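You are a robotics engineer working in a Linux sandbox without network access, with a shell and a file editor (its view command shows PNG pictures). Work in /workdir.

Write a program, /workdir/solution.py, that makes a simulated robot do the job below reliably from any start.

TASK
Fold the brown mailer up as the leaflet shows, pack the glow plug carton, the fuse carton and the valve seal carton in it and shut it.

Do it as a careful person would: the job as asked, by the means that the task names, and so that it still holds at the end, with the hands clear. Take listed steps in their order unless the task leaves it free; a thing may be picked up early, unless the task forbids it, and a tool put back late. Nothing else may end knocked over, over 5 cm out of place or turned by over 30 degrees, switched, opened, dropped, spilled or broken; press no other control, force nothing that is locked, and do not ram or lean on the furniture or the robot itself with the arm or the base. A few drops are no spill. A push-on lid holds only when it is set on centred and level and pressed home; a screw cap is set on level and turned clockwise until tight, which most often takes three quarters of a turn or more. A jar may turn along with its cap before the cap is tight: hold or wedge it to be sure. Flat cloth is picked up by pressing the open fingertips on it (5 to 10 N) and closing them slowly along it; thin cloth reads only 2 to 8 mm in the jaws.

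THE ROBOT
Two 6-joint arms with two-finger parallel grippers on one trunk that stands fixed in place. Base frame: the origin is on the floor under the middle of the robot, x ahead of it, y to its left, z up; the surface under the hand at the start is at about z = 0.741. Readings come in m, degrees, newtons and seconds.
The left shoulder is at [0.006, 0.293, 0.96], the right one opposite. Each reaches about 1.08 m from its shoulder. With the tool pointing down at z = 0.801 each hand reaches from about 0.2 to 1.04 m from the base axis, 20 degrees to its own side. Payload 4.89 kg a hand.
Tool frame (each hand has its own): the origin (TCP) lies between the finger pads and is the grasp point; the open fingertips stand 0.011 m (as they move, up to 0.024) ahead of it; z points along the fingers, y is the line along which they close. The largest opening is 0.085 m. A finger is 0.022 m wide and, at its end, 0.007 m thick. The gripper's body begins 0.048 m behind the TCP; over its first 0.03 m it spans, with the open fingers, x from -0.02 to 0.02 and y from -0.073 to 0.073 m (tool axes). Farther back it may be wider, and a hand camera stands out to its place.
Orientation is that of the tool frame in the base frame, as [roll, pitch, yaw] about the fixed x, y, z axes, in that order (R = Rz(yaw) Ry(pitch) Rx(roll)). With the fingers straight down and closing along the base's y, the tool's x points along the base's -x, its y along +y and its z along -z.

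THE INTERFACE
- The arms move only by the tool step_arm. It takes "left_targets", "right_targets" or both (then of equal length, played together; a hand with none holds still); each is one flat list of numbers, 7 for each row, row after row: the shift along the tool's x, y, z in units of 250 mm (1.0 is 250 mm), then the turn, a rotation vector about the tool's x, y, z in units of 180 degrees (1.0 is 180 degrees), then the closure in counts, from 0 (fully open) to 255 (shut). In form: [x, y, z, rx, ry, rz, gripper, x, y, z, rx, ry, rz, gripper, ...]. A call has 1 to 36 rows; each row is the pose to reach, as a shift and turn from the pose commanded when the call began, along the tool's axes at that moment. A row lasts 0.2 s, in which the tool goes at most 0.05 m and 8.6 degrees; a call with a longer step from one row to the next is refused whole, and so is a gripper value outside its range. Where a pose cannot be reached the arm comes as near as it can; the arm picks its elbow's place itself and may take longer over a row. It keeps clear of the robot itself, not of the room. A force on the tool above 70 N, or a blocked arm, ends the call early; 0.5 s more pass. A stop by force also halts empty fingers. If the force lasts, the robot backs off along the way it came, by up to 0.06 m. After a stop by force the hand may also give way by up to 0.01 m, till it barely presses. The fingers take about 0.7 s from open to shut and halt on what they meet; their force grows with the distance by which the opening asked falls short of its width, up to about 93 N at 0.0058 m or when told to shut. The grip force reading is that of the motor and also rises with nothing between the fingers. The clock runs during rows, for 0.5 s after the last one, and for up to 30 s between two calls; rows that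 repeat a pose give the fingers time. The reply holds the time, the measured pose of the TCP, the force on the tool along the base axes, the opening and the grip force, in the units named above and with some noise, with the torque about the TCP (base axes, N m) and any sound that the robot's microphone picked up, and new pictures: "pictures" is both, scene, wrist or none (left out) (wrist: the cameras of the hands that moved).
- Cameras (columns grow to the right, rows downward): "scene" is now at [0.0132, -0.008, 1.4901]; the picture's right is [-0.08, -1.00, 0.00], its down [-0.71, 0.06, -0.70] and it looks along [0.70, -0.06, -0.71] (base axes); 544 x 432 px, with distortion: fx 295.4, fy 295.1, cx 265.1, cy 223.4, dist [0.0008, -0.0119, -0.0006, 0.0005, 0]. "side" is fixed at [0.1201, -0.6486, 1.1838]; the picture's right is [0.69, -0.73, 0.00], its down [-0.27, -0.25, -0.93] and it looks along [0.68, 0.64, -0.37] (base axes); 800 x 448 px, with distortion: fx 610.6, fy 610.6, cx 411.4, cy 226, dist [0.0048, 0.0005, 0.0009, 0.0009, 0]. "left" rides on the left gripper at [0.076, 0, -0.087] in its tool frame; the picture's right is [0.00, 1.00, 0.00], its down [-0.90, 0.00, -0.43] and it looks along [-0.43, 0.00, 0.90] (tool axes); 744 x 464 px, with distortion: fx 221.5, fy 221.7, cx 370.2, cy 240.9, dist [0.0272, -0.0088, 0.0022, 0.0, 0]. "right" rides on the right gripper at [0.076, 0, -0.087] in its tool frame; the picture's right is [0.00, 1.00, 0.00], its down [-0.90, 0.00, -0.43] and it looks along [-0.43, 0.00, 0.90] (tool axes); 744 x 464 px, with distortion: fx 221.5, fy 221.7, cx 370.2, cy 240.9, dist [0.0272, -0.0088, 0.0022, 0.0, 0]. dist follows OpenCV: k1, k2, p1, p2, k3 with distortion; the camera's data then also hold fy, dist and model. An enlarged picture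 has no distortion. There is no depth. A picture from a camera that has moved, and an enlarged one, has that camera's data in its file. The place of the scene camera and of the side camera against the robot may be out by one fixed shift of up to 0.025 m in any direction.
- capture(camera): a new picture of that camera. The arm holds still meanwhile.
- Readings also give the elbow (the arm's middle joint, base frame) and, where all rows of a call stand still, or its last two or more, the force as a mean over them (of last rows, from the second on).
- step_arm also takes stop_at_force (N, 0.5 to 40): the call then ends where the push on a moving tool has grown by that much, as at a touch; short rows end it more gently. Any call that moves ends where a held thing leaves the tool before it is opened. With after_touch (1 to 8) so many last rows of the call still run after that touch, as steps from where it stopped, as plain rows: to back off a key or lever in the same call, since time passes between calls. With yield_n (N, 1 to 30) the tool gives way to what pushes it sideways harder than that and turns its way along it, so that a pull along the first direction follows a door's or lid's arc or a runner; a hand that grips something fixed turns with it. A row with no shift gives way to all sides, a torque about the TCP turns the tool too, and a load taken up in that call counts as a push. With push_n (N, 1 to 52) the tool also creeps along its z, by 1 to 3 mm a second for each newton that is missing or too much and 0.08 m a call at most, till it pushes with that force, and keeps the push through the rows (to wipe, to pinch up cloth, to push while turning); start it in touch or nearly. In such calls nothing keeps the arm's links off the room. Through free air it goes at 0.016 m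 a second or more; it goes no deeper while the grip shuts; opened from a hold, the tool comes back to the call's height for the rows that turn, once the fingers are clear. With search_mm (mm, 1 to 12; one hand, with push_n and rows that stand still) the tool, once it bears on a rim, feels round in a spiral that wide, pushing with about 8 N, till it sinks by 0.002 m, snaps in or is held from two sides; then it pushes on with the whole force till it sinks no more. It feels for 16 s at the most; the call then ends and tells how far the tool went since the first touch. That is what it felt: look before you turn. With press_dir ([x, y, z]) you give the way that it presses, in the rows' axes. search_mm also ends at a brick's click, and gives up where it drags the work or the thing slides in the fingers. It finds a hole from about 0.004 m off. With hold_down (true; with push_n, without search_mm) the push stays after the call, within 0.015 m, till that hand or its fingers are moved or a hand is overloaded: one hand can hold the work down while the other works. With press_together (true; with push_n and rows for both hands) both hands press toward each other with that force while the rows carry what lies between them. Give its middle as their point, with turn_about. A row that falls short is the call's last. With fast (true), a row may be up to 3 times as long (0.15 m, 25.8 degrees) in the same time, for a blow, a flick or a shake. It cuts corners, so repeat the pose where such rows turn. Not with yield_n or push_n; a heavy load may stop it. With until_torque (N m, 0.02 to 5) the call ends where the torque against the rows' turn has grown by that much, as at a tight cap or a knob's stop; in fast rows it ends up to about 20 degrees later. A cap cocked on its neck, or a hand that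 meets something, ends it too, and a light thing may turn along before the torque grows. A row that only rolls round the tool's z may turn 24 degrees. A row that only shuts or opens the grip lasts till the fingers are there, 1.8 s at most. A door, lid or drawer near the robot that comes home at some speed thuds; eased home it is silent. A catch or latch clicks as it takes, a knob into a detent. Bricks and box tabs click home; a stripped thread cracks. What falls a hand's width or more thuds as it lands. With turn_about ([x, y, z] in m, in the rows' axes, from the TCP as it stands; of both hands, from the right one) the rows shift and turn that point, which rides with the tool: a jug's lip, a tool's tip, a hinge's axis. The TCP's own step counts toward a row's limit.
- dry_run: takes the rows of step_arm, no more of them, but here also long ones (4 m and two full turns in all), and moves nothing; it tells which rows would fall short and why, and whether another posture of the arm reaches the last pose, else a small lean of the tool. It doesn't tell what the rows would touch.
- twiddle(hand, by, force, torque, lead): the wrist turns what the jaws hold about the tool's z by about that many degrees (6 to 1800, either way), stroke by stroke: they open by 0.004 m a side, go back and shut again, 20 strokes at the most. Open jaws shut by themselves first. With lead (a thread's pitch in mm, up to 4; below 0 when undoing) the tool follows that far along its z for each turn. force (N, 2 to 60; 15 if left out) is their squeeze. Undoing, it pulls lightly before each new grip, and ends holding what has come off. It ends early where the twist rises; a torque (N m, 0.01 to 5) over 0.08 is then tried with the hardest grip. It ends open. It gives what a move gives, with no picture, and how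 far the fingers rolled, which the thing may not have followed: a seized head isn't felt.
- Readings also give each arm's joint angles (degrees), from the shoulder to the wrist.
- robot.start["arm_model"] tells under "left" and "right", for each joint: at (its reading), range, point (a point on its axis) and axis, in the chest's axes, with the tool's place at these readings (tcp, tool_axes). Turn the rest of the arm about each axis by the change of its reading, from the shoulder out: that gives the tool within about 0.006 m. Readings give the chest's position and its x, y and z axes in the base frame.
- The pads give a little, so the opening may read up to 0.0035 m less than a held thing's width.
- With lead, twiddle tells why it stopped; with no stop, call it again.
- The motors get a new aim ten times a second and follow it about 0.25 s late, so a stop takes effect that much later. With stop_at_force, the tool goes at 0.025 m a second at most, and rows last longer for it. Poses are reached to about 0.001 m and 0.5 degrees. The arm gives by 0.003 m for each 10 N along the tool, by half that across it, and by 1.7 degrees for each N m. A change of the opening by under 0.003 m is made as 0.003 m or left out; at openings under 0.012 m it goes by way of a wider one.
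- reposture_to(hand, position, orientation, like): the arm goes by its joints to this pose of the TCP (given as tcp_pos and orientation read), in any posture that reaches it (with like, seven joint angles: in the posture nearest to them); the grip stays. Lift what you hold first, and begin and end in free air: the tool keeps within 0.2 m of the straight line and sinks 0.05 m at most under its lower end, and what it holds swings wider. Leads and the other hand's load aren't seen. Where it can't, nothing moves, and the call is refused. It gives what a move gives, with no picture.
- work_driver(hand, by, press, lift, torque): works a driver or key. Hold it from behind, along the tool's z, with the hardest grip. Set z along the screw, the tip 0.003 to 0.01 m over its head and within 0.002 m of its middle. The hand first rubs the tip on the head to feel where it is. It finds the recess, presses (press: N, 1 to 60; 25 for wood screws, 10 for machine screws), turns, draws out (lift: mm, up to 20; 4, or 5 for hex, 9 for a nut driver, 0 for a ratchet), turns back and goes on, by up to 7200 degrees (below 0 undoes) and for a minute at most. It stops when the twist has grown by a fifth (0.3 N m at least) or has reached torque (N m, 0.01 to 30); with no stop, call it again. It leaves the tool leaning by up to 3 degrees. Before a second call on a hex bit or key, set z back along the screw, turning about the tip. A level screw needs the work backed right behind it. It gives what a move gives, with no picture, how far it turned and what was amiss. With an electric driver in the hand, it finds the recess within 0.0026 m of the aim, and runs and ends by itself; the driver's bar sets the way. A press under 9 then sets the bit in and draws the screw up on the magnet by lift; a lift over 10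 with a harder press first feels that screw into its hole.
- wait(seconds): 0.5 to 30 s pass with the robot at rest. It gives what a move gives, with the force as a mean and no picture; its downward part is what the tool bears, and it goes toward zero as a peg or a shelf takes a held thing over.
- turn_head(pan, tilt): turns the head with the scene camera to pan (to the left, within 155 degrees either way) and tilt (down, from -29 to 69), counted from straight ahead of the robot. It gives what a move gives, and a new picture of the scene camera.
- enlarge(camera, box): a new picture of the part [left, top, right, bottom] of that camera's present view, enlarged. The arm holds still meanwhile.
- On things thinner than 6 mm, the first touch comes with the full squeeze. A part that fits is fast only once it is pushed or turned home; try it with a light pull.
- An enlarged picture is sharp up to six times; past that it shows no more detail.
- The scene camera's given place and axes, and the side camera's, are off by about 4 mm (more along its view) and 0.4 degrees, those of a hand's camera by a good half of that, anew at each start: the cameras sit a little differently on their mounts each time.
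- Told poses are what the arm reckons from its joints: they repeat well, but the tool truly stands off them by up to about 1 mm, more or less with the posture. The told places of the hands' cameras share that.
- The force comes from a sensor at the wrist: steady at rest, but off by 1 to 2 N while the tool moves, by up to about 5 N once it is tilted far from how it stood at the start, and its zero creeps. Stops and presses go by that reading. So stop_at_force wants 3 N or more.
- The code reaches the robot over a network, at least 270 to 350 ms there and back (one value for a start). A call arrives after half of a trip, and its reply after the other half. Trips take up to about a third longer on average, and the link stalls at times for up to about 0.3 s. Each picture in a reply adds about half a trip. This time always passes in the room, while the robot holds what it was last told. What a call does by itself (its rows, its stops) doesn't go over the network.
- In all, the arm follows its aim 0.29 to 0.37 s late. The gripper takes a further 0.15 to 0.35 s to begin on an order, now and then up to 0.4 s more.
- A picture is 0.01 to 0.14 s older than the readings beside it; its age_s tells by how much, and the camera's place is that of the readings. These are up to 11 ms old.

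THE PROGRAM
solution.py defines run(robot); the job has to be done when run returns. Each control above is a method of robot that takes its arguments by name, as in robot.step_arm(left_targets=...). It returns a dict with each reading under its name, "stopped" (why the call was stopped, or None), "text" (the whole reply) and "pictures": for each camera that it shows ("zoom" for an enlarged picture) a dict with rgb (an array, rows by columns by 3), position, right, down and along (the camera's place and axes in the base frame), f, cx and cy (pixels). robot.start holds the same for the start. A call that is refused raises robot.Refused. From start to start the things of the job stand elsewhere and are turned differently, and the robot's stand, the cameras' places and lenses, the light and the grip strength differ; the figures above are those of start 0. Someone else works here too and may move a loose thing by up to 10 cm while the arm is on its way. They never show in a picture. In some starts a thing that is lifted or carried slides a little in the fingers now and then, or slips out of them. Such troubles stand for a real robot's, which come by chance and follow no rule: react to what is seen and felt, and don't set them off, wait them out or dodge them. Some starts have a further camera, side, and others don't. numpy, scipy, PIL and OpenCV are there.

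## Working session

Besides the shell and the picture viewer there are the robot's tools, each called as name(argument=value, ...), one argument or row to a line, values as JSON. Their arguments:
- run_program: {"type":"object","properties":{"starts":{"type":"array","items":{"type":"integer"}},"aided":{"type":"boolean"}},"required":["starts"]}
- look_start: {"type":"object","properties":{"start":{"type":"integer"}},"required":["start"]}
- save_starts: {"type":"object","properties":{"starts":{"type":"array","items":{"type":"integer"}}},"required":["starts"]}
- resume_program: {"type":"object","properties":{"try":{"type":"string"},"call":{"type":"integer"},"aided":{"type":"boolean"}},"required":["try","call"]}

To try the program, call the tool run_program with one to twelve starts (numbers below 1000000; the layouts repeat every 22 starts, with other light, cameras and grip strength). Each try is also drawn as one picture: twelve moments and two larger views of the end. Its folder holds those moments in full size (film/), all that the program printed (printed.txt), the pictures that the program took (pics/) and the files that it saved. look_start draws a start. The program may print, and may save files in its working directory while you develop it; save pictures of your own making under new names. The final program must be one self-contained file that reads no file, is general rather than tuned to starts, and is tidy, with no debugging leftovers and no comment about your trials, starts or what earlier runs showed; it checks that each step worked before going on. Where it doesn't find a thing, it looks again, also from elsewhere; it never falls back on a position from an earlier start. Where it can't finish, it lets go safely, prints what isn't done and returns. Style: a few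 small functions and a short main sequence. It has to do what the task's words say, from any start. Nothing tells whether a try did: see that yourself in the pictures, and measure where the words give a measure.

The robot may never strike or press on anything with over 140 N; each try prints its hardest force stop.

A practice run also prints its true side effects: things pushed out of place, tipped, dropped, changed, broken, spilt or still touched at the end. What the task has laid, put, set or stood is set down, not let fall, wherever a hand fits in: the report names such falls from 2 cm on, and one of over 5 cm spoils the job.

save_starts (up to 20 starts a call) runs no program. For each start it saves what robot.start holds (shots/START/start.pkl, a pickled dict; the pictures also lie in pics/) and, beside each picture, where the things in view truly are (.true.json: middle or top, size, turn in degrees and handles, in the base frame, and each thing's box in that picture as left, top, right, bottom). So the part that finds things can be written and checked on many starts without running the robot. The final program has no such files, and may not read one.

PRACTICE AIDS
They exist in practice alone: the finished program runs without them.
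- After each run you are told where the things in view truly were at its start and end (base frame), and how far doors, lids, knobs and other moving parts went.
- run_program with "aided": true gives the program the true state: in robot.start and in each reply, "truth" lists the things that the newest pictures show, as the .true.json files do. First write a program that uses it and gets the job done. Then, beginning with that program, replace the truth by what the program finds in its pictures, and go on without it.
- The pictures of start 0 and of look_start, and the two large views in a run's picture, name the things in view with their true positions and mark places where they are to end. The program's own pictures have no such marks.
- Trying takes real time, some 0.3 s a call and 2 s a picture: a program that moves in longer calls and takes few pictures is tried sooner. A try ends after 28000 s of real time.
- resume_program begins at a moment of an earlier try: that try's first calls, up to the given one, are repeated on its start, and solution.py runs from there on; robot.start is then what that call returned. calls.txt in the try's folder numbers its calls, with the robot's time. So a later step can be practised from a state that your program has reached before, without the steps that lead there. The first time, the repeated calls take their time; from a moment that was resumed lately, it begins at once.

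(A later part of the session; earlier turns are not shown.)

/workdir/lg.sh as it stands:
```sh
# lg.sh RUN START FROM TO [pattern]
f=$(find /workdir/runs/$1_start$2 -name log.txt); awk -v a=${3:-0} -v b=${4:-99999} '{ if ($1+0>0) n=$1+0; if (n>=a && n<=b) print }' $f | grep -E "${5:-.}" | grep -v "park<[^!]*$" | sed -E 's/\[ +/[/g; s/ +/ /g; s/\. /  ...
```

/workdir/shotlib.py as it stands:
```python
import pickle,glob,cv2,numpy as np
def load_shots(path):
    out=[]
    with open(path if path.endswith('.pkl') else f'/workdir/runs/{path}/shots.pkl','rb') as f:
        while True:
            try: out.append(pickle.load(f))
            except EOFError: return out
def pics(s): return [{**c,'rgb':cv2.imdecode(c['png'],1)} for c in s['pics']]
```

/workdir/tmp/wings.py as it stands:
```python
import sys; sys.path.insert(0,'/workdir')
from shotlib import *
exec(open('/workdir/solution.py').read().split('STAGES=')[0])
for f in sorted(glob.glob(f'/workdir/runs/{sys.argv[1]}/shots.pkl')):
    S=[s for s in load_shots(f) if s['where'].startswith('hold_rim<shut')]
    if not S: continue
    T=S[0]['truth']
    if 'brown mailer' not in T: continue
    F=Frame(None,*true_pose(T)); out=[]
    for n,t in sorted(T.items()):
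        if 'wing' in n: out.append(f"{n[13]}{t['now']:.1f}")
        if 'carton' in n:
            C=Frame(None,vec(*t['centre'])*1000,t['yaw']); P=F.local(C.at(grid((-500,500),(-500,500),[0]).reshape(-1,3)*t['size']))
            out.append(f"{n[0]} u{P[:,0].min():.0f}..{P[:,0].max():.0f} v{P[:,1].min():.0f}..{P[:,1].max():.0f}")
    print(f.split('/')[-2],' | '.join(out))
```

run_program(
  starts=[160039,436101,22008,712156,367085,222],
  aided=true,
)

```text
start 160039: the program ran to its end; ended at 1145 s after 561 calls; force stops 0; side effects: post fuses broken; picture: runs/091_start160039/film.png
truly, at the start (base frame, m): brown mailer middle [0.723, 0.068, 0.749], turned -90.0 degrees; glow plug carton middle [0.931, 0.284, 0.757], turned 4.0 degrees; brown mailer inside top [0.727, 0.068, 0.75], turned -90.0 degrees; fuse carton middle [0.776, -0.338, 0.755], turned -60.0 degrees; valve seal carton middle [0.628, -0.256, 0.756], turned -49.0 degrees; brown mailer left wall top middle [0.723, 0.239, 0.749], turned to 0.0 degrees (shut 90.0, open 0.0); brown mailer left outer wall middle [0.723, 0.201, 0.749], turned to -0.0 degrees (shut 90.0, open 0.0); brown mailer left inner wall middle [0.724, 0.276, 0.749], turned to 0.0 degrees (shut 90.0, open 0.0); brown mailer left front ear middle [0.634, 0.189, 0.749], turned to -0.0 degrees (shut 90.0, open 0.0); brown mailer left back ear middle [0.813, 0.188, 0.749], turned to 0.0 degrees (shut 90.0, open 0.0); brown mailer front wall middle [0.632, 0.068, 0.749], turned to 0.0 degrees (shut 90.0, open 0.0); brown mailer right inner wall middle [0.722, -0.14, 0.749], turned to 0.0 degrees (shut 90.0, open 0.0); brown mailer back wall middle [0.814, 0.068, 0.749], turned to -0.0 degrees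 (shut 90.0, open 0.0); brown mailer right wall top middle [0.722, -0.103, 0.749], turned to 0.0 degrees (shut 90.0, open 0.0); brown mailer left lid wing middle [0.903, 0.18, 0.749], turned to 0.0 degrees (shut 90.0, open 0.0); brown mailer right front ear middle [0.632, -0.052, 0.749], turned to -0.0 degrees (shut 90.0, open 0.0)
truly, at the end (base frame, m): brown mailer middle [0.671, 0.169, 0.749], turned -91.0 degrees; glow plug carton middle [0.71, 0.179, 0.76], turned -90.0 degrees; brown mailer inside top [0.675, 0.169, 0.75], turned -91.0 degrees; fuse carton middle [0.663, 0.13, 0.758], turned -91.0 degrees; valve seal carton middle [0.655, 0.211, 0.759], turned -1.0 degrees; brown mailer left wall top middle [0.672, 0.264, 0.818], turned to 91.6 degrees (shut 90.0, open 0.0); brown mailer right wall top middle [0.67, 0.074, 0.818], turned to 90.6 degrees (shut 90.0, open 0.0); brown mailer left front ear middle [0.641, 0.264, 0.782], turned to 89.5 degrees (shut 90.0, open 0.0); brown mailer left outer wall middle [0.672, 0.267, 0.784], turned to 89.6 degrees (shut 90.0, open 0.0); brown mailer right front ear middle [0.638, 0.074, 0.782], turned to 89.5 degrees (shut 90.0, open 0.0); brown mailer right outer wall middle [0.67, 0.07, 0.784], turned to 89.6 degrees (shut 90.0, open 0.0); brown mailer left inner wall middle [0.672, 0.26, 0.784], turned to 87.8 degrees (shut 90.0, open 0.0); brown mailer left lid wing middle [0.674, 0.253, 0.79], turned to 95.6 degrees (shut 90.0, open 0.0); brown mailer right inner wall middle [0.67, 0.077, 0.784], turned to 88.8 degrees (shut 90.0, open 0.0); brown mailer right lid wing middle [0.672, 0.084, 0.79], turned to 95.0 degrees (shut 90.0, open 0.0); brown mailer left back ear middle [0.703, 0.263, 0.782], turned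 to 89.5 degrees (shut 90.0, open 0.0)
truly, parts that move: brown mailer left wall top turns from 90 (shut) to 0 (open) degrees: 0 at the start, 0 to 94.8 on the way, 91.6 at the end; brown mailer left outer wall turns from 90 (shut) to 0 (open) degrees: -0 at the start, -0 to 90.3 on the way, 89.6 at the end; brown mailer left inner wall turns from 90 (shut) to 0 (open) degrees: 0 at the start, 0 to 108.4 on the way, 87.8 at the end; brown mailer left front ear turns from 90 (shut) to 0 (open) degrees: -0 at the start, -0 to 153.5 on the way, 89.5 at the end; brown mailer left back ear turns from 90 (shut) to 0 (open) degrees: 0 at the start, -23 to 150 on the way, 89.5 at the end; brown mailer front wall turns from 90 (shut) to 0 (open) degrees: 0 at the start, -3.8 to 129.3 on the way, 89.3 at the end; brown mailer right inner wall turns from 90 (shut) to 0 (open) degrees: 0 at the start, 0 to 110 on the way, 88.8 at the end; brown mailer back wall turns from 90 (shut) to 0 (open) degrees: -0 at the start, -0.7 to 145.3 on the way, 90.9 at the end
shut 561 [1.6 1.7 0.5] tf=83

start 436101: the program ran to its end; ended at 1283 s after 668 calls; force stops 0; side effects: none; picture: runs/091_start436101/film.png
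truly, at the start (base frame, m): brown mailer middle [0.74, -0.241, 0.75], turned -109.0 degrees; glow plug carton middle [0.772, 0.214, 0.757], turned 146.0 degrees; brown mailer inside top [0.744, -0.242, 0.751], turned -109.0 degrees; fuse carton middle [0.642, -0.569, 0.757], turned -132.0 degrees; valve seal carton middle [0.81, -0.537, 0.756], turned 123.0 degrees; brown mailer left front ear middle [0.694, -0.098, 0.75], turned to -0.0 degrees (shut 90.0, open 0.0); brown mailer front wall middle [0.654, -0.211, 0.75], turned to 0.0 degrees (shut 90.0, open 0.0); brown mailer left wall top middle [0.795, -0.079, 0.75], turned to 0.0 degrees (shut 90.0, open 0.0); brown mailer left inner wall middle [0.807, -0.044, 0.75], turned to 0.0 degrees (shut 90.0, open 0.0); brown mailer left outer wall middle [0.783, -0.115, 0.75], turned to -0.0 degrees (shut 90.0, open 0.0); brown mailer right front ear middle [0.616, -0.325, 0.75], turned to -0.0 degrees (shut 90.0, open 0.0); brown mailer right inner wall middle [0.672, -0.437, 0.75], turned to 0.0 degrees (shut 90.0, open 0.0); brown mailer right wall top middle [0.684, -0.402, 0.75], turned to 0.0 degrees (shut 90.0, open 0.0); brown mailer right outer wall middle [0.697, -0.366, 0.75], turned to -0.0 degrees (shut 90.0, open 0.0); brown mailer left back ear middle [0.863, -0.156, 0.75], turned to 0.0 degrees (shut 90.0, open 0.0)
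truly, at the end (base frame, m): brown mailer middle [0.695, 0.162, 0.75], turned -90.0 degrees; glow plug carton middle [0.734, 0.174, 0.76], turned 90.0 degrees; brown mailer inside top [0.699, 0.162, 0.751], turned -90.0 degrees; fuse carton middle [0.693, 0.124, 0.76], turned -90.0 degrees; valve seal carton middle [0.688, 0.206, 0.759], turned 180.0 degrees; brown mailer left wall top middle [0.695, 0.257, 0.819], turned to 91.3 degrees (shut 90.0, open 0.0); brown mailer right wall top middle [0.695, 0.067, 0.819], turned to 91.3 degrees (shut 90.0, open 0.0); brown mailer left front ear middle [0.664, 0.257, 0.783], turned to 89.5 degrees (shut 90.0, open 0.0); brown mailer right front ear middle [0.663, 0.067, 0.783], turned to 89.5 degrees (shut 90.0, open 0.0); brown mailer left outer wall middle [0.695, 0.26, 0.785], turned to 89.6 degrees (shut 90.0, open 0.0); brown mailer right outer wall middle [0.695, 0.063, 0.785], turned to 89.6 degrees (shut 90.0, open 0.0); brown mailer left inner wall middle [0.695, 0.253, 0.785], turned to 88.1 degrees (shut 90.0, open 0.0); brown mailer left lid wing middle [0.697, 0.247, 0.791], turned to 94.9 degrees (shut 90.0, open 0.0); brown mailer right inner wall middle [0.695, 0.07, 0.785], turned to 88.1 degrees (shut 90.0, open 0.0); brown mailer right lid wing middle [0.696, 0.077, 0.791], turned to 95.2 degrees (shut 90.0, open 0.0); brown mailer left back ear middle [0.726, 0.257, 0.783], turned to 89.5 degrees (shut 90.0, open 0.0)
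truly, parts that move: brown mailer left front ear turns from 90 (shut) to 0 (open) degrees: -0 at the start, -0 to 150.9 on the way, 89.5 at the end; brown mailer front wall turns from 90 (shut) to 0 (open) degrees: 0 at the start, -3.9 to 133.2 on the way, 89.4 at the end; brown mailer left wall top turns from 90 (shut) to 0 (open) degrees: 0 at the start, 0 to 94.6 on the way, 91.3 at the end; brown mailer left inner wall turns from 90 (shut) to 0 (open) degrees: 0 at the start, 0 to 109.6 on the way, 88.1 at the end; brown mailer left outer wall turns from 90 (shut) to 0 (open) degrees: -0 at the start, -0 to 90.1 on the way, 89.6 at the end; brown mailer right front ear turns from 90 (shut) to 0 (open) degrees: -0 at the start, -0 to 150 on the way, 89.5 at the end; brown mailer right inner wall turns from 90 (shut) to 0 (open) degrees: 0 at the start, 0 to 109.5 on the way, 88.1 at the end; brown mailer right wall top turns from 90 (shut) to 0 (open) degrees: 0 at the start, 0 to 94.3 on the way, 91.3 at the end
shut 668 [1.3 2.  0.5]

start 22008: the program ran to its end; ended at 1006 s after 483 calls; force stops 0; side effects: none; picture: runs/091_start22008/film.png
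truly, at the start (base frame, m): brown mailer middle [0.771, 0.041, 0.739], turned -57.0 degrees; glow plug carton middle [0.874, 0.371, 0.747], turned 159.0 degrees; brown mailer inside top [0.775, 0.043, 0.74], turned -57.0 degrees; fuse carton middle [0.964, -0.242, 0.746], turned 166.0 degrees; valve seal carton middle [0.785, -0.269, 0.746], turned -87.0 degrees; brown mailer left inner wall middle [0.658, 0.216, 0.739], turned to 0.0 degrees (shut 90.0, open 0.0); brown mailer left wall top middle [0.678, 0.184, 0.739], turned to 0.0 degrees (shut 90.0, open 0.0); brown mailer left outer wall middle [0.699, 0.153, 0.739], turned to -0.0 degrees (shut 90.0, open 0.0); brown mailer left front ear middle [0.631, 0.093, 0.739], turned to -0.0 degrees (shut 90.0, open 0.0); brown mailer left back ear middle [0.781, 0.191, 0.739], turned to 0.0 degrees (shut 90.0, open 0.0); brown mailer left lid wing middle [0.861, 0.234, 0.739], turned to 0.0 degrees (shut 90.0, open 0.0); brown mailer front wall middle [0.695, -0.008, 0.739], turned to 0.0 degrees (shut 90.0, open 0.0); brown mailer back wall middle [0.848, 0.091, 0.739], turned to -0.0 degrees (shut 90.0, open 0.0); brown mailer lid middle [0.922, 0.14, 0.739], turned to -0.0 degrees (shut 90.0, open 0.0); brown mailer right front ear middle [0.762, -0.108, 0.739], turned to -0.0 degrees (shut 90.0, open 0.0)
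truly, at the end (base frame, m): brown mailer middle [0.737, 0.173, 0.739], turned -90.0 degrees; glow plug carton middle [0.777, 0.183, 0.75], turned 90.0 degrees; brown mailer inside top [0.741, 0.173, 0.74], turned -90.0 degrees; fuse carton middle [0.726, 0.135, 0.749], turned 91.0 degrees; valve seal carton middle [0.721, 0.217, 0.749], turned 180.0 degrees; brown mailer left wall top middle [0.737, 0.268, 0.808], turned to 91.4 degrees (shut 90.0, open 0.0); brown mailer right wall top middle [0.738, 0.077, 0.808], turned to 91.9 degrees (shut 90.0, open 0.0); brown mailer left front ear middle [0.705, 0.267, 0.772], turned to 89.5 degrees (shut 90.0, open 0.0); brown mailer right front ear middle [0.706, 0.077, 0.772], turned to 89.5 degrees (shut 90.0, open 0.0); brown mailer left outer wall middle [0.737, 0.271, 0.774], turned to 89.6 degrees (shut 90.0, open 0.0); brown mailer right outer wall middle [0.738, 0.074, 0.774], turned to 89.6 degrees (shut 90.0, open 0.0); brown mailer left lid wing middle [0.739, 0.258, 0.78], turned to 94.4 degrees (shut 90.0, open 0.0); brown mailer left inner wall middle [0.737, 0.264, 0.774], turned to 88.1 degrees (shut 90.0, open 0.0); brown mailer right lid wing middle [0.74, 0.087, 0.78], turned to 94.4 degrees (shut 90.0, open 0.0); brown mailer right inner wall middle [0.738, 0.081, 0.774], turned to 87.5 degrees (shut 90.0, open 0.0); brown mailer left back ear middle [0.768, 0.268, 0.772], turned to 89.5 degrees (shut 90.0, open 0.0)
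truly, parts that move: brown mailer left inner wall turns from 90 (shut) to 0 (open) degrees: 0 at the start, 0 to 108.4 on the way, 88.1 at the end; brown mailer left wall top turns from 90 (shut) to 0 (open) degrees: 0 at the start, 0 to 94.6 on the way, 91.4 at the end; brown mailer left outer wall turns from 90 (shut) to 0 (open) degrees: -0 at the start, -0 to 90.3 on the way, 89.6 at the end; brown mailer left front ear turns from 90 (shut) to 0 (open) degrees: -0 at the start, -0 to 151.5 on the way, 89.5 at the end; brown mailer left back ear turns from 90 (shut) to 0 (open) degrees: 0 at the start, -22.4 to 148.5 on the way, 89.5 at the end; brown mailer left lid wing turns from 90 (shut) to 0 (open) degrees: 0 at the start, 0 to 166.1 on the way, 94.4 at the end; brown mailer front wall turns from 90 (shut) to 0 (open) degrees: 0 at the start, -3.7 to 130.5 on the way, 89.3 at the end; brown mailer back wall turns from 90 (shut) to 0 (open) degrees: -0 at the start, -0.6 to 145.2 on the way, 90.9 at the end
shut 483 [2.1 1.4 0.6]

start 712156: the simulator could not run this start; take another

start 367085: the program ran to its end; ended at 925 s after 453 calls; force stops 0; side effects: none; picture: runs/091_start367085/film.png
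truly, at the start (base frame, m): brown mailer middle [0.763, -0.166, 0.744], turned -86.0 degrees; glow plug carton middle [0.783, 0.22, 0.752], turned 109.0 degrees; brown mailer inside top [0.767, -0.166, 0.746], turned -86.0 degrees; fuse carton middle [0.9, -0.389, 0.751], turned 21.0 degrees; valve seal carton middle [0.72, -0.479, 0.752], turned -54.0 degrees; brown mailer right front ear middle [0.681, -0.292, 0.744], turned to -0.0 degrees (shut 90.0, open 0.0); brown mailer left inner wall middle [0.75, 0.041, 0.744], turned to 0.0 degrees (shut 90.0, open 0.0); brown mailer left front ear middle [0.666, -0.052, 0.744], turned to -0.0 degrees (shut 90.0, open 0.0); brown mailer left wall top middle [0.752, 0.004, 0.744], turned to 0.0 degrees (shut 90.0, open 0.0); brown mailer right inner wall middle [0.776, -0.374, 0.744], turned to 0.0 degrees (shut 90.0, open 0.0); brown mailer right wall top middle [0.774, -0.337, 0.744], turned to 0.0 degrees (shut 90.0, open 0.0); brown mailer left outer wall middle [0.755, -0.034, 0.744], turned to -0.0 degrees (shut 90.0, open 0.0); brown mailer right outer wall middle [0.772, -0.299, 0.744], turned to -0.0 degrees (shut 90.0, open 0.0); brown mailer front wall middle [0.673, -0.172, 0.744], turned to 0.0 degrees (shut 90.0, open 0.0); brown mailer left back ear middle [0.845, -0.041, 0.744], turned to 0.0 degrees (shut 90.0, open 0.0); brown mailer right back ear middle [0.86, -0.28, 0.744], turned to 0.0 degrees (shut 90.0, open 0.0)
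truly, at the end (base frame, m): brown mailer middle [0.715, 0.165, 0.744], turned -90.0 degrees; glow plug carton middle [0.755, 0.174, 0.755], turned 90.0 degrees; brown mailer inside top [0.719, 0.165, 0.746], turned -90.0 degrees; fuse carton middle [0.706, 0.127, 0.754], turned 91.0 degrees; valve seal carton middle [0.7, 0.208, 0.755], turned 0.0 degrees; brown mailer left wall top middle [0.715, 0.26, 0.813], turned to 91.1 degrees (shut 90.0, open 0.0); brown mailer right wall top middle [0.716, 0.069, 0.813], turned to 91.2 degrees (shut 90.0, open 0.0); brown mailer left front ear middle [0.683, 0.26, 0.778], turned to 89.5 degrees (shut 90.0, open 0.0); brown mailer left outer wall middle [0.715, 0.263, 0.779], turned to 89.6 degrees (shut 90.0, open 0.0); brown mailer right front ear middle [0.684, 0.069, 0.778], turned to 89.5 degrees (shut 90.0, open 0.0); brown mailer right outer wall middle [0.716, 0.066, 0.779], turned to 89.6 degrees (shut 90.0, open 0.0); brown mailer left inner wall middle [0.715, 0.256, 0.779], turned to 88.3 degrees (shut 90.0, open 0.0); brown mailer left lid wing middle [0.717, 0.249, 0.786], turned to 94.9 degrees (shut 90.0, open 0.0); brown mailer right inner wall middle [0.716, 0.073, 0.779], turned to 88.2 degrees (shut 90.0, open 0.0); brown mailer right lid wing middle [0.717, 0.08, 0.785], turned to 95.6 degrees (shut 90.0, open 0.0); brown mailer left back ear middle [0.746, 0.26, 0.777], turned to 89.5 degrees (shut 90.0, open 0.0)
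truly, parts that move: brown mailer right front ear turns from 90 (shut) to 0 (open) degrees: -0 at the start, -0 to 150.7 on the way, 89.5 at the end; brown mailer left inner wall turns from 90 (shut) to 0 (open) degrees: 0 at the start, 0 to 108.8 on the way, 88.3 at the end; brown mailer left front ear turns from 90 (shut) to 0 (open) degrees: -0 at the start, -0 to 150.1 on the way, 89.5 at the end; brown mailer left wall top turns from 90 (shut) to 0 (open) degrees: 0 at the start, 0 to 94.6 on the way, 91.1 at the end; brown mailer right inner wall turns from 90 (shut) to 0 (open) degrees: 0 at the start, 0 to 108.8 on the way, 88.2 at the end; brown mailer right wall top turns from 90 (shut) to 0 (open) degrees: 0 at the start, 0 to 94.1 on the way, 91.2 at the end; brown mailer left outer wall turns from 90 (shut) to 0 (open) degrees: -0 at the start, -0 to 90.3 on the way, 89.6 at the end; brown mailer right outer wall turns from 90 (shut) to 0 (open) degrees: -0 at the start, -0 to 90.4 on the way, 89.6 at the end
shut 453 [1.1 0.9 0.5]

start 222: the program ran to its end; ended at 982 s after 475 calls; force stops 0; side effects: none; picture: runs/091_start222/film.png
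truly, at the start (base frame, m): brown mailer middle [0.785, -0.014, 0.749], turned -53.0 degrees; glow plug carton middle [0.769, 0.443, 0.756], turned 103.0 degrees; brown mailer inside top [0.789, -0.011, 0.75], turned -53.0 degrees; fuse carton middle [0.67, -0.374, 0.756], turned 179.0 degrees; valve seal carton middle [0.859, -0.407, 0.756], turned 96.0 degrees; brown mailer left inner wall middle [0.661, 0.154, 0.749], turned to 0.0 degrees (shut 90.0, open 0.0); brown mailer left wall top middle [0.684, 0.124, 0.749], turned to 0.0 degrees (shut 90.0, open 0.0); brown mailer left outer wall middle [0.706, 0.093, 0.749], turned to -0.0 degrees (shut 90.0, open 0.0); brown mailer left front ear middle [0.642, 0.029, 0.749], turned to -0.0 degrees (shut 90.0, open 0.0); brown mailer left back ear middle [0.786, 0.136, 0.749], turned to 0.0 degrees (shut 90.0, open 0.0); brown mailer right front ear middle [0.785, -0.164, 0.749], turned to -0.0 degrees (shut 90.0, open 0.0); brown mailer left lid wing middle [0.863, 0.184, 0.749], turned to 0.0 degrees (shut 90.0, open 0.0); brown mailer right inner wall middle [0.909, -0.181, 0.749], turned to 0.0 degrees (shut 90.0, open 0.0); brown mailer front wall middle [0.712, -0.068, 0.749], turned to 0.0 degrees (shut 90.0, open 0.0); brown mailer right wall top middle [0.887, -0.151, 0.749], turned to 0.0 degrees (shut 90.0, open 0.0)
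truly, at the end (base frame, m): brown mailer middle [0.717, 0.168, 0.749], turned -90.0 degrees; glow plug carton middle [0.756, 0.179, 0.759], turned 91.0 degrees; brown mailer inside top [0.721, 0.168, 0.75], turned -90.0 degrees; fuse carton middle [0.708, 0.133, 0.759], turned 90.0 degrees; valve seal carton middle [0.706, 0.214, 0.759], turned 180.0 degrees; brown mailer left wall top middle [0.718, 0.263, 0.818], turned to 89.1 degrees (shut 90.0, open 0.0); brown mailer right wall top middle [0.716, 0.073, 0.818], turned to 91.2 degrees (shut 90.0, open 0.0); brown mailer left front ear middle [0.686, 0.263, 0.782], turned to 89.5 degrees (shut 90.0, open 0.0); brown mailer right front ear middle [0.684, 0.073, 0.782], turned to 89.5 degrees (shut 90.0, open 0.0); brown mailer left outer wall middle [0.718, 0.267, 0.784], turned to 89.6 degrees (shut 90.0, open 0.0); brown mailer right outer wall middle [0.716, 0.07, 0.784], turned to 89.6 degrees (shut 90.0, open 0.0); brown mailer left inner wall middle [0.717, 0.259, 0.784], turned to 90.3 degrees (shut 90.0, open 0.0); brown mailer left lid wing middle [0.719, 0.253, 0.79], turned to 94.4 degrees (shut 90.0, open 0.0); brown mailer right inner wall middle [0.716, 0.077, 0.784], turned to 88.2 degrees (shut 90.0, open 0.0); brown mailer right lid wing middle [0.718, 0.083, 0.79], turned to 94.9 degrees (shut 90.0, open 0.0); brown mailer left back ear middle [0.748, 0.263, 0.782], turned to 89.5 degrees (shut 90.0, open 0.0)
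truly, parts that move: brown mailer left inner wall turns from 90 (shut) to 0 (open) degrees: 0 at the start, 0 to 107.1 on the way, 90.3 at the end; brown mailer left wall top turns from 90 (shut) to 0 (open) degrees: 0 at the start, 0 to 94.7 on the way, 89.1 at the end; brown mailer left outer wall turns from 90 (shut) to 0 (open) degrees: -0 at the start, -0 to 90.3 on the way, 89.6 at the end; brown mailer left front ear turns from 90 (shut) to 0 (open) degrees: -0 at the start, -0 to 149 on the way, 89.5 at the end; brown mailer left back ear turns from 90 (shut) to 0 (open) degrees: 0 at the start, -18.4 to 151.5 on the way, 89.5 at the end; brown mailer right front ear turns from 90 (shut) to 0 (open) degrees: -0 at the start, -0 to 151.1 on the way, 89.5 at the end; brown mailer left lid wing turns from 90 (shut) to 0 (open) degrees: 0 at the start, -0.7 to 167.2 on the way, 94.4 at the end; brown mailer right inner wall turns from 90 (shut) to 0 (open) degrees: 0 at the start, 0 to 107.6 on the way, 88.2 at the end
shut 475 [2.3 1.9 0.9]
```

```bash
cd /workdir && f=runs/091_start160039/log.txt; grep "STAGE" $f; a=$(grep "STAGE pack" $f | cut -d' ' -f1); b=$(grep "STAGE fold_lid" $f | cut -d' ' -f1); sh lg.sh 091 160039 $((a+52)) $b . 170 | cut -c1-170 | head -150; python3 tmp/wings.py '091*'
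```

```text
26 ==== STAGE clear_way
62 ==== STAGE raise_walls
107 ==== STAGE prepare_sides
196 ==== STAGE close_sides
256 ==== STAGE pack
463 ==== STAGE fold_lid_flaps
532 ==== STAGE shut
309 LOOK hold_rim<square_up q0.51 moved [-0.1 0.8] 0.2 err [-0.4 0.2 -0.2]
 inside g[14 3 12.5] y41 t0
310 640s square_up<put_in | l [34.4 -29 45.3] F[0 0 0] | r [94 20 73.8] F[-2 1 17]
311 646s square_up<put_in | l [-12.2 14.1 10.6] F[0 1 0] | r [94 20 73.9] F[-3 1 17]
312 647s square_up<put_in | l [-12.2 9.7 10.8] F[0 1 0] | r [94 20 73.9] F[-3 2 17]
313 649s square_up<put_in | l [-12.6 -10.6 95.4] F[0 0 0] | r [94 20 73.9] F[-2 2 17]
314 650s release<square_up | r [94.3 19.6 96 ] F[-2 1 -3]
317 659s look_for_cartons<handle | l [-156.6 -110.1 324.4] F[1 1 0] w85.3 g0 | r [244.4 -109.1 324.2] F[1 -1 -1] w85.3 g0
320 LOOK look_for_cartons<handle q0.56 moved [0.8 -0.3] -0.1 err [-0.6 -0.1 -0.3]
 inside g[-11 39 12.5] y0 t0
 carton glow plug area in box 1053
 carton fuse [380 109] 31 [66.8 43.6 15.9] q0.66 err [1.4 0 0.7 -1.2 -0.4 0.9]
 carton valve seal [344 -17] 0 [52.7 67 17.4] q0.59 err [-0 0.6 -0.3 -1.3 -0 -0.6]
321 665s take<handle | r [379.9 109 59.6] F[0 -1 -1] w85.3 g0
 carton fuse [380 109] 31 [67.8 43.1 15.5] q0.71 err [1.2 -0.3 0.5 -0.2 -0.9 0.5]
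323 667s take<handle | r [379.9 109.7 25.9] F[0 0 -1] w85.3 g0
324 669s take<handle | r [379.8 109.5 7.4] F[0 -1 -1] w85.3 g0
325 674s take<handle | r [379.3 109.3 5.6] F[-1 -1 -1] w73.2 g0
326 676s close_gently<take | r [379.4 109.2 6.2] F[0 -1 -2] w75.2 g0
327 678s close_gently<take | r [379.3 109.4 5.4] F[0 -1 -1] w72.5 g0
328 680s close_gently<take | r [379.4 109.3 6 ] F[0 0 -1] w74.5 g0
329 682s close_gently<take | r [379.2 109.6 5 ] F[0 -1 -1] w71.2 g0
330 684s close_gently<take | r [379.3 109.4 5.8] F[0 -1 -1] w73.5 g0
331 686s close_gently<take | r [379.2 109.6 5 ] F[0 -1 -1] w70.7 g0
332 688s close_gently<take | r [379.3 109.5 5.6] F[0 -1 -1] w72.7 g0
333 690s close_gently<take | r [379.2 109.7 4.8] F[0 -1 -1] w70.0 g0
334 692s close_gently<take | r [379.3 109.5 5.4] F[0 -1 -2] w72.0 g0
335 694s close_gently<take | r [379.2 109.8 4.5] F[0 -1 -1] w68.8 g0
336 697s close_gently<take | r [379.2 109.6 5.1] F[0 -1 -1] w70.7 g0
337 699s close_gently<take | r [379.1 109.8 4.3] F[0 -1 -1] w68.0 g1
338 701s close_gently<take | r [379.2 109.7 4.9] F[0 -1 -1] w70.0 g0
339 702s close_gently<take | r [379.1 109.9 4.4] F[0 -1 0] w67.5 g2
340 705s close_gently<take | r [379.2 109.8 4.9] F[0 0 -1] w69.5 g0
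341 707s close_gently<take | r [379.3 110 4.3] F[0 -1 -1] w67.3 g3
342 709s close_gently<take | r [379.4 109.8 5.1] F[0 -1 -1] w70.0 g0
343 711s close_gently<take | r [379.4 110.2 3.9] F[1 0 -2] w66.8 g0 !! heard: crack
344 713s close_gently<take | r [379.3 110.1 4.7] F[0 0 -1] w68.8 g0
345 715s close_gently<take | r [379.2 110.3 3.9] F[0 -1 -1] w66.0 g0
346 718s close_gently<take | r [379.3 110.1 4.4] F[0 -1 -1] w68.0 g0
347 720s close_gently<take | r [379.2 110.3 3.6] F[1 0 -1] w64.8 g0
348 722s close_gently<take | r [379.3 110.2 4.4] F[0 0 -1] w67.3 g0
349 724s close_gently<take | r [379.2 110.5 3.5] F[1 -1 -1] w64.0 g0
350 726s close_gently<take | r [379.2 110.4 4 ] F[0 -1 -2] w66.0 g0
351 728s close_gently<take | r [379.1 110.5 3.4] F[0 0 -1] w63.3 g0
352 730s close_gently<take | r [379.2 110.4 4.1] F[0 0 -1] w66.0 g0
353 732s close_gently<take | r [379.1 110.5 3.3] F[1 -1 -1] w62.8 g0
354 734s close_gently<take | r [379.2 110.4 3.9] F[0 -1 -1] w64.8 g0
355 736s close_gently<take | r [379.1 110.6 3.2] F[0 -1 -2] w62.0 g0
356 738s close_gently<take | r [379.2 110.5 3.8] F[0 -1 -1] w64.5 g0
357 740s close_gently<take | r [379.1 110.7 3 ] F[1 -1 -1] w61.2 g0
358 742s close_gently<take | r [379.1 110.6 3.5] F[1 -1 -1] w63.3 g0
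359 744s close_gently<take | r [379 110.8 3 ] F[0 -1 -1] w60.7 g2
360 746s close_gently<take | r [379.1 110.6 3.5] F[0 0 -1] w62.8 g0
361 748s close_gently<take | r [379 110.8 2.2] F[0 0 0] w60.5 g2
362 750s close_gently<take | r [379.1 110.7 2.7] F[1 -1 -1] w62.5 g0
363 752s close_gently<take | r [379 109.8 2.6] F[0 -1 -1] w60.5 g2
364 754s take<handle | r [379 109.9 32.6] F[1 0 -1] w60.5 g3
365 757s let_go<handle | r [379.4 110.5 2.3] F[0 -1 0] w60.5 g3 !! STOP stopped in row 9 (right hand): the force on the tool changed by ASKED; the commanded pose now lies
366 758s let_go<handle | r [380 109.5 6.6] F[0 0 -1] w76.0 g0
367 763s let_go<handle | r [392.3 88.9 93.6] F[0 0 -2] w76.0 g0
370 769s look_for_cartons<handle | l [-157.1 -110.2 324.4] F[0 1 1] w85.3 g0 | r [244.3 -107.4 324.9] F[1 0 -1] w85.3 g0
373 LOOK look_for_cartons<handle q0.56 moved [-0.3 -0.2] -0.0 err [-1 -0.2 -0.4]
 inside g[-11 39 12.5] y0 t0
 carton fuse [379 110] 31 [61.5 43.5 15.8] q0.66 err [1.1 0.4 0.7 -6.5 -0.5 0.8]
 carton valve seal [344 -17] 0 [52.6 67 17.6] q0.58 err [0.4 0.9 -0.2 -1.4 -0 -0.4]
374 775s take<handle | r [378.1 110.4 60.3] F[1 0 -1] w85.3 g0
 carton fuse [379 111] 31 [61.4 43.2 15.4] q0.71 err [0.8 -0.1 0.2 -6.6 -0.8 0.4]
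376 778s take<handle | r [378.1 110.7 26.3] F[0 0 -1] w82.0 g0
377 780s take<handle | r [378.2 110.9 7.3] F[0 -1 -1] w82.0 g0
378 786s take<handle | r [378.3 111.2 6.9] F[0 0 -1] w67.3 g0
379 788s close_gently<take | r [378.3 110.2 7.3] F[1 0 -1] w69.3 g0
380 790s close_gently<take | r [378.2 110.3 6.6] F[1 0 -1] w66.5 g0
381 792s close_gently<take | r [378.3 110.2 7.2] F[1 0 -1] w68.5 g0
382 794s close_gently<take | r [378.2 110.4 6.3] F[1 0 -1] w65.3 g0
383 797s close_gently<take | r [378.3 110.2 7.2] F[1 0 -1] w68.5 g0
384 799s close_gently<take | r [378.2 110.5 6.3] F[1 0 -1] w65.3 g0
385 801s close_gently<take | r [378.3 110.2 6.2] F[0 0 -1] w67.3 g0
386 802s close_gently<take | r [378.1 110.3 5.4] F[0 0 -1] w64.5 g0
387 805s close_gently<take | r [378.2 110.2 6.1] F[0 0 -1] w66.5 g0
388 807s close_gently<take | r [378.1 110.4 5.3] F[0 0 -1] w63.3 g0
389 809s close_gently<take | r [378.1 110.3 6.2] F[0 0 -1] w66.5 g0
390 811s close_gently<take | r [378 110.5 5.4] F[0 0 -1] w63.3 g0
391 813s close_gently<take | r [378.1 110.4 5.9] F[1 0 -1] w65.3 g0
392 815s close_gently<take | r [378 110.6 5.2] F[0 0 -1] w62.5 g0
393 817s close_gently<take | r [378 110.5 5.7] F[0 0 -1] w64.5 g0
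394 819s close_gently<take | r [377.9 110.7 4.9] F[0 0 -1] w61.2 g1
395 821s close_gently<take | r [378 110.5 5.4] F[0 0 -1] w63.3 g0
396 823s close_gently<take | r [377.9 110.6 4.9] F[1 0 -1] w60.7 g2
397 825s close_gently<take | r [378 110.5 5.5] F[1 0 -1] w62.8 g0
398 827s close_gently<take | r [378 110.8 5 ] F[1 0 0] w60.5 g2
399 830s close_gently<take | r [378.1 110.7 5.4] F[1 0 -1] w62.5 g0
400 832s close_gently<take | r [378 110.8 5.2] F[1 0 0] w60.5 g3
401 833s take<handle | r [377.8 110.4 34.8] F[1 0 -1] w60.5 g3
403 838s carry<put_in | r [239.7 -19.9 36.4] F[1 0 -1] w60.5 g3
406 LOOK put_in<handle q0.49 moved [0.8 0.2] -0.1 err [-0.2 -0 0 ]
 inside g[-11 39 12.5] y0 t0
407 841s carry<put_in | r [239.7 -19.8 98.4] F[1 -1 -2] w60.5 g3
408 844s carry<put_in | r [37.3 -15 98.5] F[1 0 -1] w60.5 g3
409 845s carry<set_down | r [37 -7.3 44.4] F[2 -2 0] w60.5 g3
410 848s set_down<put_in | r [37.4 -7.2 16 ] F[2 -1 1] w60.5 g3
411 850s set_down<put_in | r [37.2 0.4 15 ] F[1 -1 0] w60.5 g3
412 852s set_down<put_in | r [36.9 -0.1 16.4] F[2 -1 -1] w66.0 g0
413 854s set_down<put_in | r [15.9 -22.2 95.4] F[2 -1 -1] w66.0 g0
415 859s look_for_cartons<handle | l [-156.7 -110.2 324.9] F[1 1 0] w85.3 g0 | r [243.8 -107.1 324.1] F[1 0 -1] w85.3 g0
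418 LOOK look_for_cartons<handle q0.56 moved [-1 2.3] 0.4 err [-0.1 0.3 -0 ]
 inside g[-11 40 12.5] y1 t0 f[40 -3 10.5] y0 t0
 carton fuse area in box 1400
 carton valve seal [344 -21] 0 [53 66.6 17.5] q0.59 err [0.3 0.7 -0.5 -1 -0.4 -0.5]
419 864s take<handle | r [343.7 -21.1 60.1] F[1 -1 0] w85.3 g0
 carton valve seal [343 -20] 0 [53.5 66.3 17.4] q0.67 err [0.8 -0 -0.4 -0.5 -0.7 -0.6]
421 866s take<handle | r [343.5 -20 27.5] F[0 0 0] w74.0 g0
422 868s take<handle | r [343.3 -20 7.3] F[0 -1 -1] w74.0 g0
423 874s take<handle | r [343.4 -20 5.4] F[1 -1 -1] w59.2 g0
424 876s close_gently<take | r [343 -20 6.7] F[0 0 -1] w61.2 g0
425 878s close_gently<take | r [343 -19.8 6 ] F[0 -1 -1] w58.0 g0
426 880s close_gently<take | r [343.1 -20 6.5] F[0 -1 -1] w60.0 g0
427 882s close_gently<take | r [343.1 -19.8 5.9] F[0 0 -1] w57.3 g0
428 884s close_gently<take | r [343.1 -20 6.5] F[0 0 -1] w60.0 g0
429 886s close_gently<take | r [343 -19.8 5.9] F[0 0 -1] w57.3 g0
430 888s close_gently<take | r [343 -19.9 6.3] F[0 -1 -1] w59.2 g0
431 890s close_gently<take | r [343 -19.7 5.6] F[0 0 -1] w56.0 g0
432 893s close_gently<take | r [343.1 -19.9 6.1] F[0 -1 -1] w58.5 g0
433 894s close_gently<take | r [343.1 -19.7 5.5] F[0 -1 -1] w55.3 g0
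434 897s close_gently<take | r [343.1 -19.9 6.1] F[0 0 -1] w58.5 g0
435 899s close_gently<take | r [343 -19.7 5.5] F[0 -1 -1] w55.3 g0
436 901s close_gently<take | r [343.1 -19.8 5.9] F[0 0 -1] w57.5 g0
437 902s close_gently<take | r [343.1 -19.7 5.3] F[0 -1 -1] w54.5 g0
438 905s close_gently<take | r [343 -19.8 5.8] F[0 0 -1] w56.8 g0
439 907s close_gently<take | r [343.1 -19.6 5.2] F[0 0 -1] w54.0 g1
440 909s close_gently<take | r [343 -19.7 5.6] F[0 -1 -1] w56.0 g0
441 911s close_gently<take | r [343 -19.6 5.1] F[0 0 -1] w53.5 g2
442 913s close_gently<take | r [343 -19.7 5.5] F[0 -1 -1] w55.5 g0
443 915s close_gently<take | r [343 -19.6 5.2] F[0 -1 -1] w53.2 g3
444 917s close_gently<take | r [343 -19.8 5.4] F[0 0 -1] w55.3 g0
445 919s close_gently<take | r [343 -19.7 5.2] F[0 0 0] w53.2 g3
446 921s take<handle | r [343.4 -20 34.8] F[0 0 -1] w53.2 g3
448 925s carry<put_in | r [239.6 -19.9 36.1] F[1 -1 -1] w53.2 g3
451 LOOK put_in<handle q0.49 moved [0.7 -0.1] -0.2 err [0.5 0.1 -0.2]
 inside g[-11 40 12.5] y1 t0 f[40 -3 10.5] y0 t0
452 928s carry<put_in | r [240.4 -19.8 98 ] F[1 0 -1] w53.2 g2
453 931s carry<put_in | r [-41.7 -15.6 97.8] F[1 0 -2] w53.2 g3
454 932s carry<set_down | r [-41.3 -14.7 43.3] F[0 0 -2] w53.2 g3
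455 936s set_down<put_in | r [-41.5 -14.5 13.9] F[-1 1 1] w53.2 g4
456 937s set_down<put_in | r [-41 -7 13.3] F[0 0 -1] w53.5 g4
457 939s set_down<put_in | r [-40.7 -6.8 14.7] F[-1 0 -2] w60.0 g0
458 941s set_down<put_in | r [-19.6 -28.8 93.5] F[-1 -1 -1] w60.0 g0
460 946s look_for_cartons<handle | l [-158 -111.7 324.6] F[0 1 1] w85.3 g0 | r [243.6 -110.7 324.6] F[0 0 -2] w85.3 g0
463 LOOK look_for_cartons<handle q0.56 moved [-0 5.7] -0.2 err [-0.5 0.8 -0.3]
 inside g[-11 40 12.5] y0 t0 f[39 -3 10.5] y-1 t0 v[-42 -12 11.5] y-90 t0
 carton valve seal area in box 845
091_start160039 l95.6 | r95.0 | f u5..73 v-30..15 | g u-64..41 v23..54 | v u-69..-15 v-51..16
091_start22008 l94.4 | r94.4 | f u0..76 v-36..13 | g u-62..40 v25..55 | v u-71..-19 v-48..15
091_start222 l94.4 | r95.0 | f u1..68 v-30..14 | g u-60..38 v25..55 | v u-72..-20 v-43..21
091_start367085 l94.9 | r95.6 | f u2..74 v-33..15 | g u-62..44 v25..55 | v u-69..-17 v-47..17
091_start436101 l94.9 | r95.3 | f u0..76 v-26..23 | g u-69..44 v21..54 | v u-68..-20 v-38..23
```

```bash
cd /workdir && sed -n '338,345p' runs/091_start160039/calls.txt | cut -c1-400; ls runs/091_start160039 | head -30; ls tmp | head -100; grep -l "heard: crack" runs/*/log.txt; ls *.md *.txt 2>/dev/null
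```

```text
338 700.6 s step_arm
339 702.5 s step_arm
340 705.0 s step_arm
341 706.8 s step_arm
342 709.3 s step_arm
343 711.1 s step_arm
344 713.4 s step_arm
345 715.2 s step_arm
calls.txt
film
film.png
log.txt
pics
printed.txt
shots.pkl
solution.py
state_clear_way.pkl
state_close_sides.pkl
state_fold_lid_flaps.pkl
state_pack.pkl
state_prepare_sides.pkl
state_raise_walls.pkl
state_shut.pkl
a.png
all4.sh
b.png
c1.py
c2.py
c3.py
calib.pkl
cg.py
creep.py
cs.py
d1.py
d2.py
d3.py
d4.py
e.py
e1.py
e2.py
e3.py
e4.py
e5.py
ed.py
fit.py
fit2.py
g.png
gm.py
inbox.pkl
lay.pkl
lay.py
lt.py
m.png
m0.png
m1.png
o1.txt
o2.txt
o3.txt
o4.txt
o5.txt
p.py
rs.py
sh.py
simdrag.py
t1.py
top.py
v1.py
v10.py
v11.py
v2.py
v3.py
v4.py
v5.py
v6.py
v7.py
v8.py
v9.py
wings.py
runs/044_start21/log.txt
runs/046_start21/log.txt
runs/048_start21/log.txt
runs/049_start21/log.txt
runs/050_start21/log.txt
runs/091_start160039/log.txt
```

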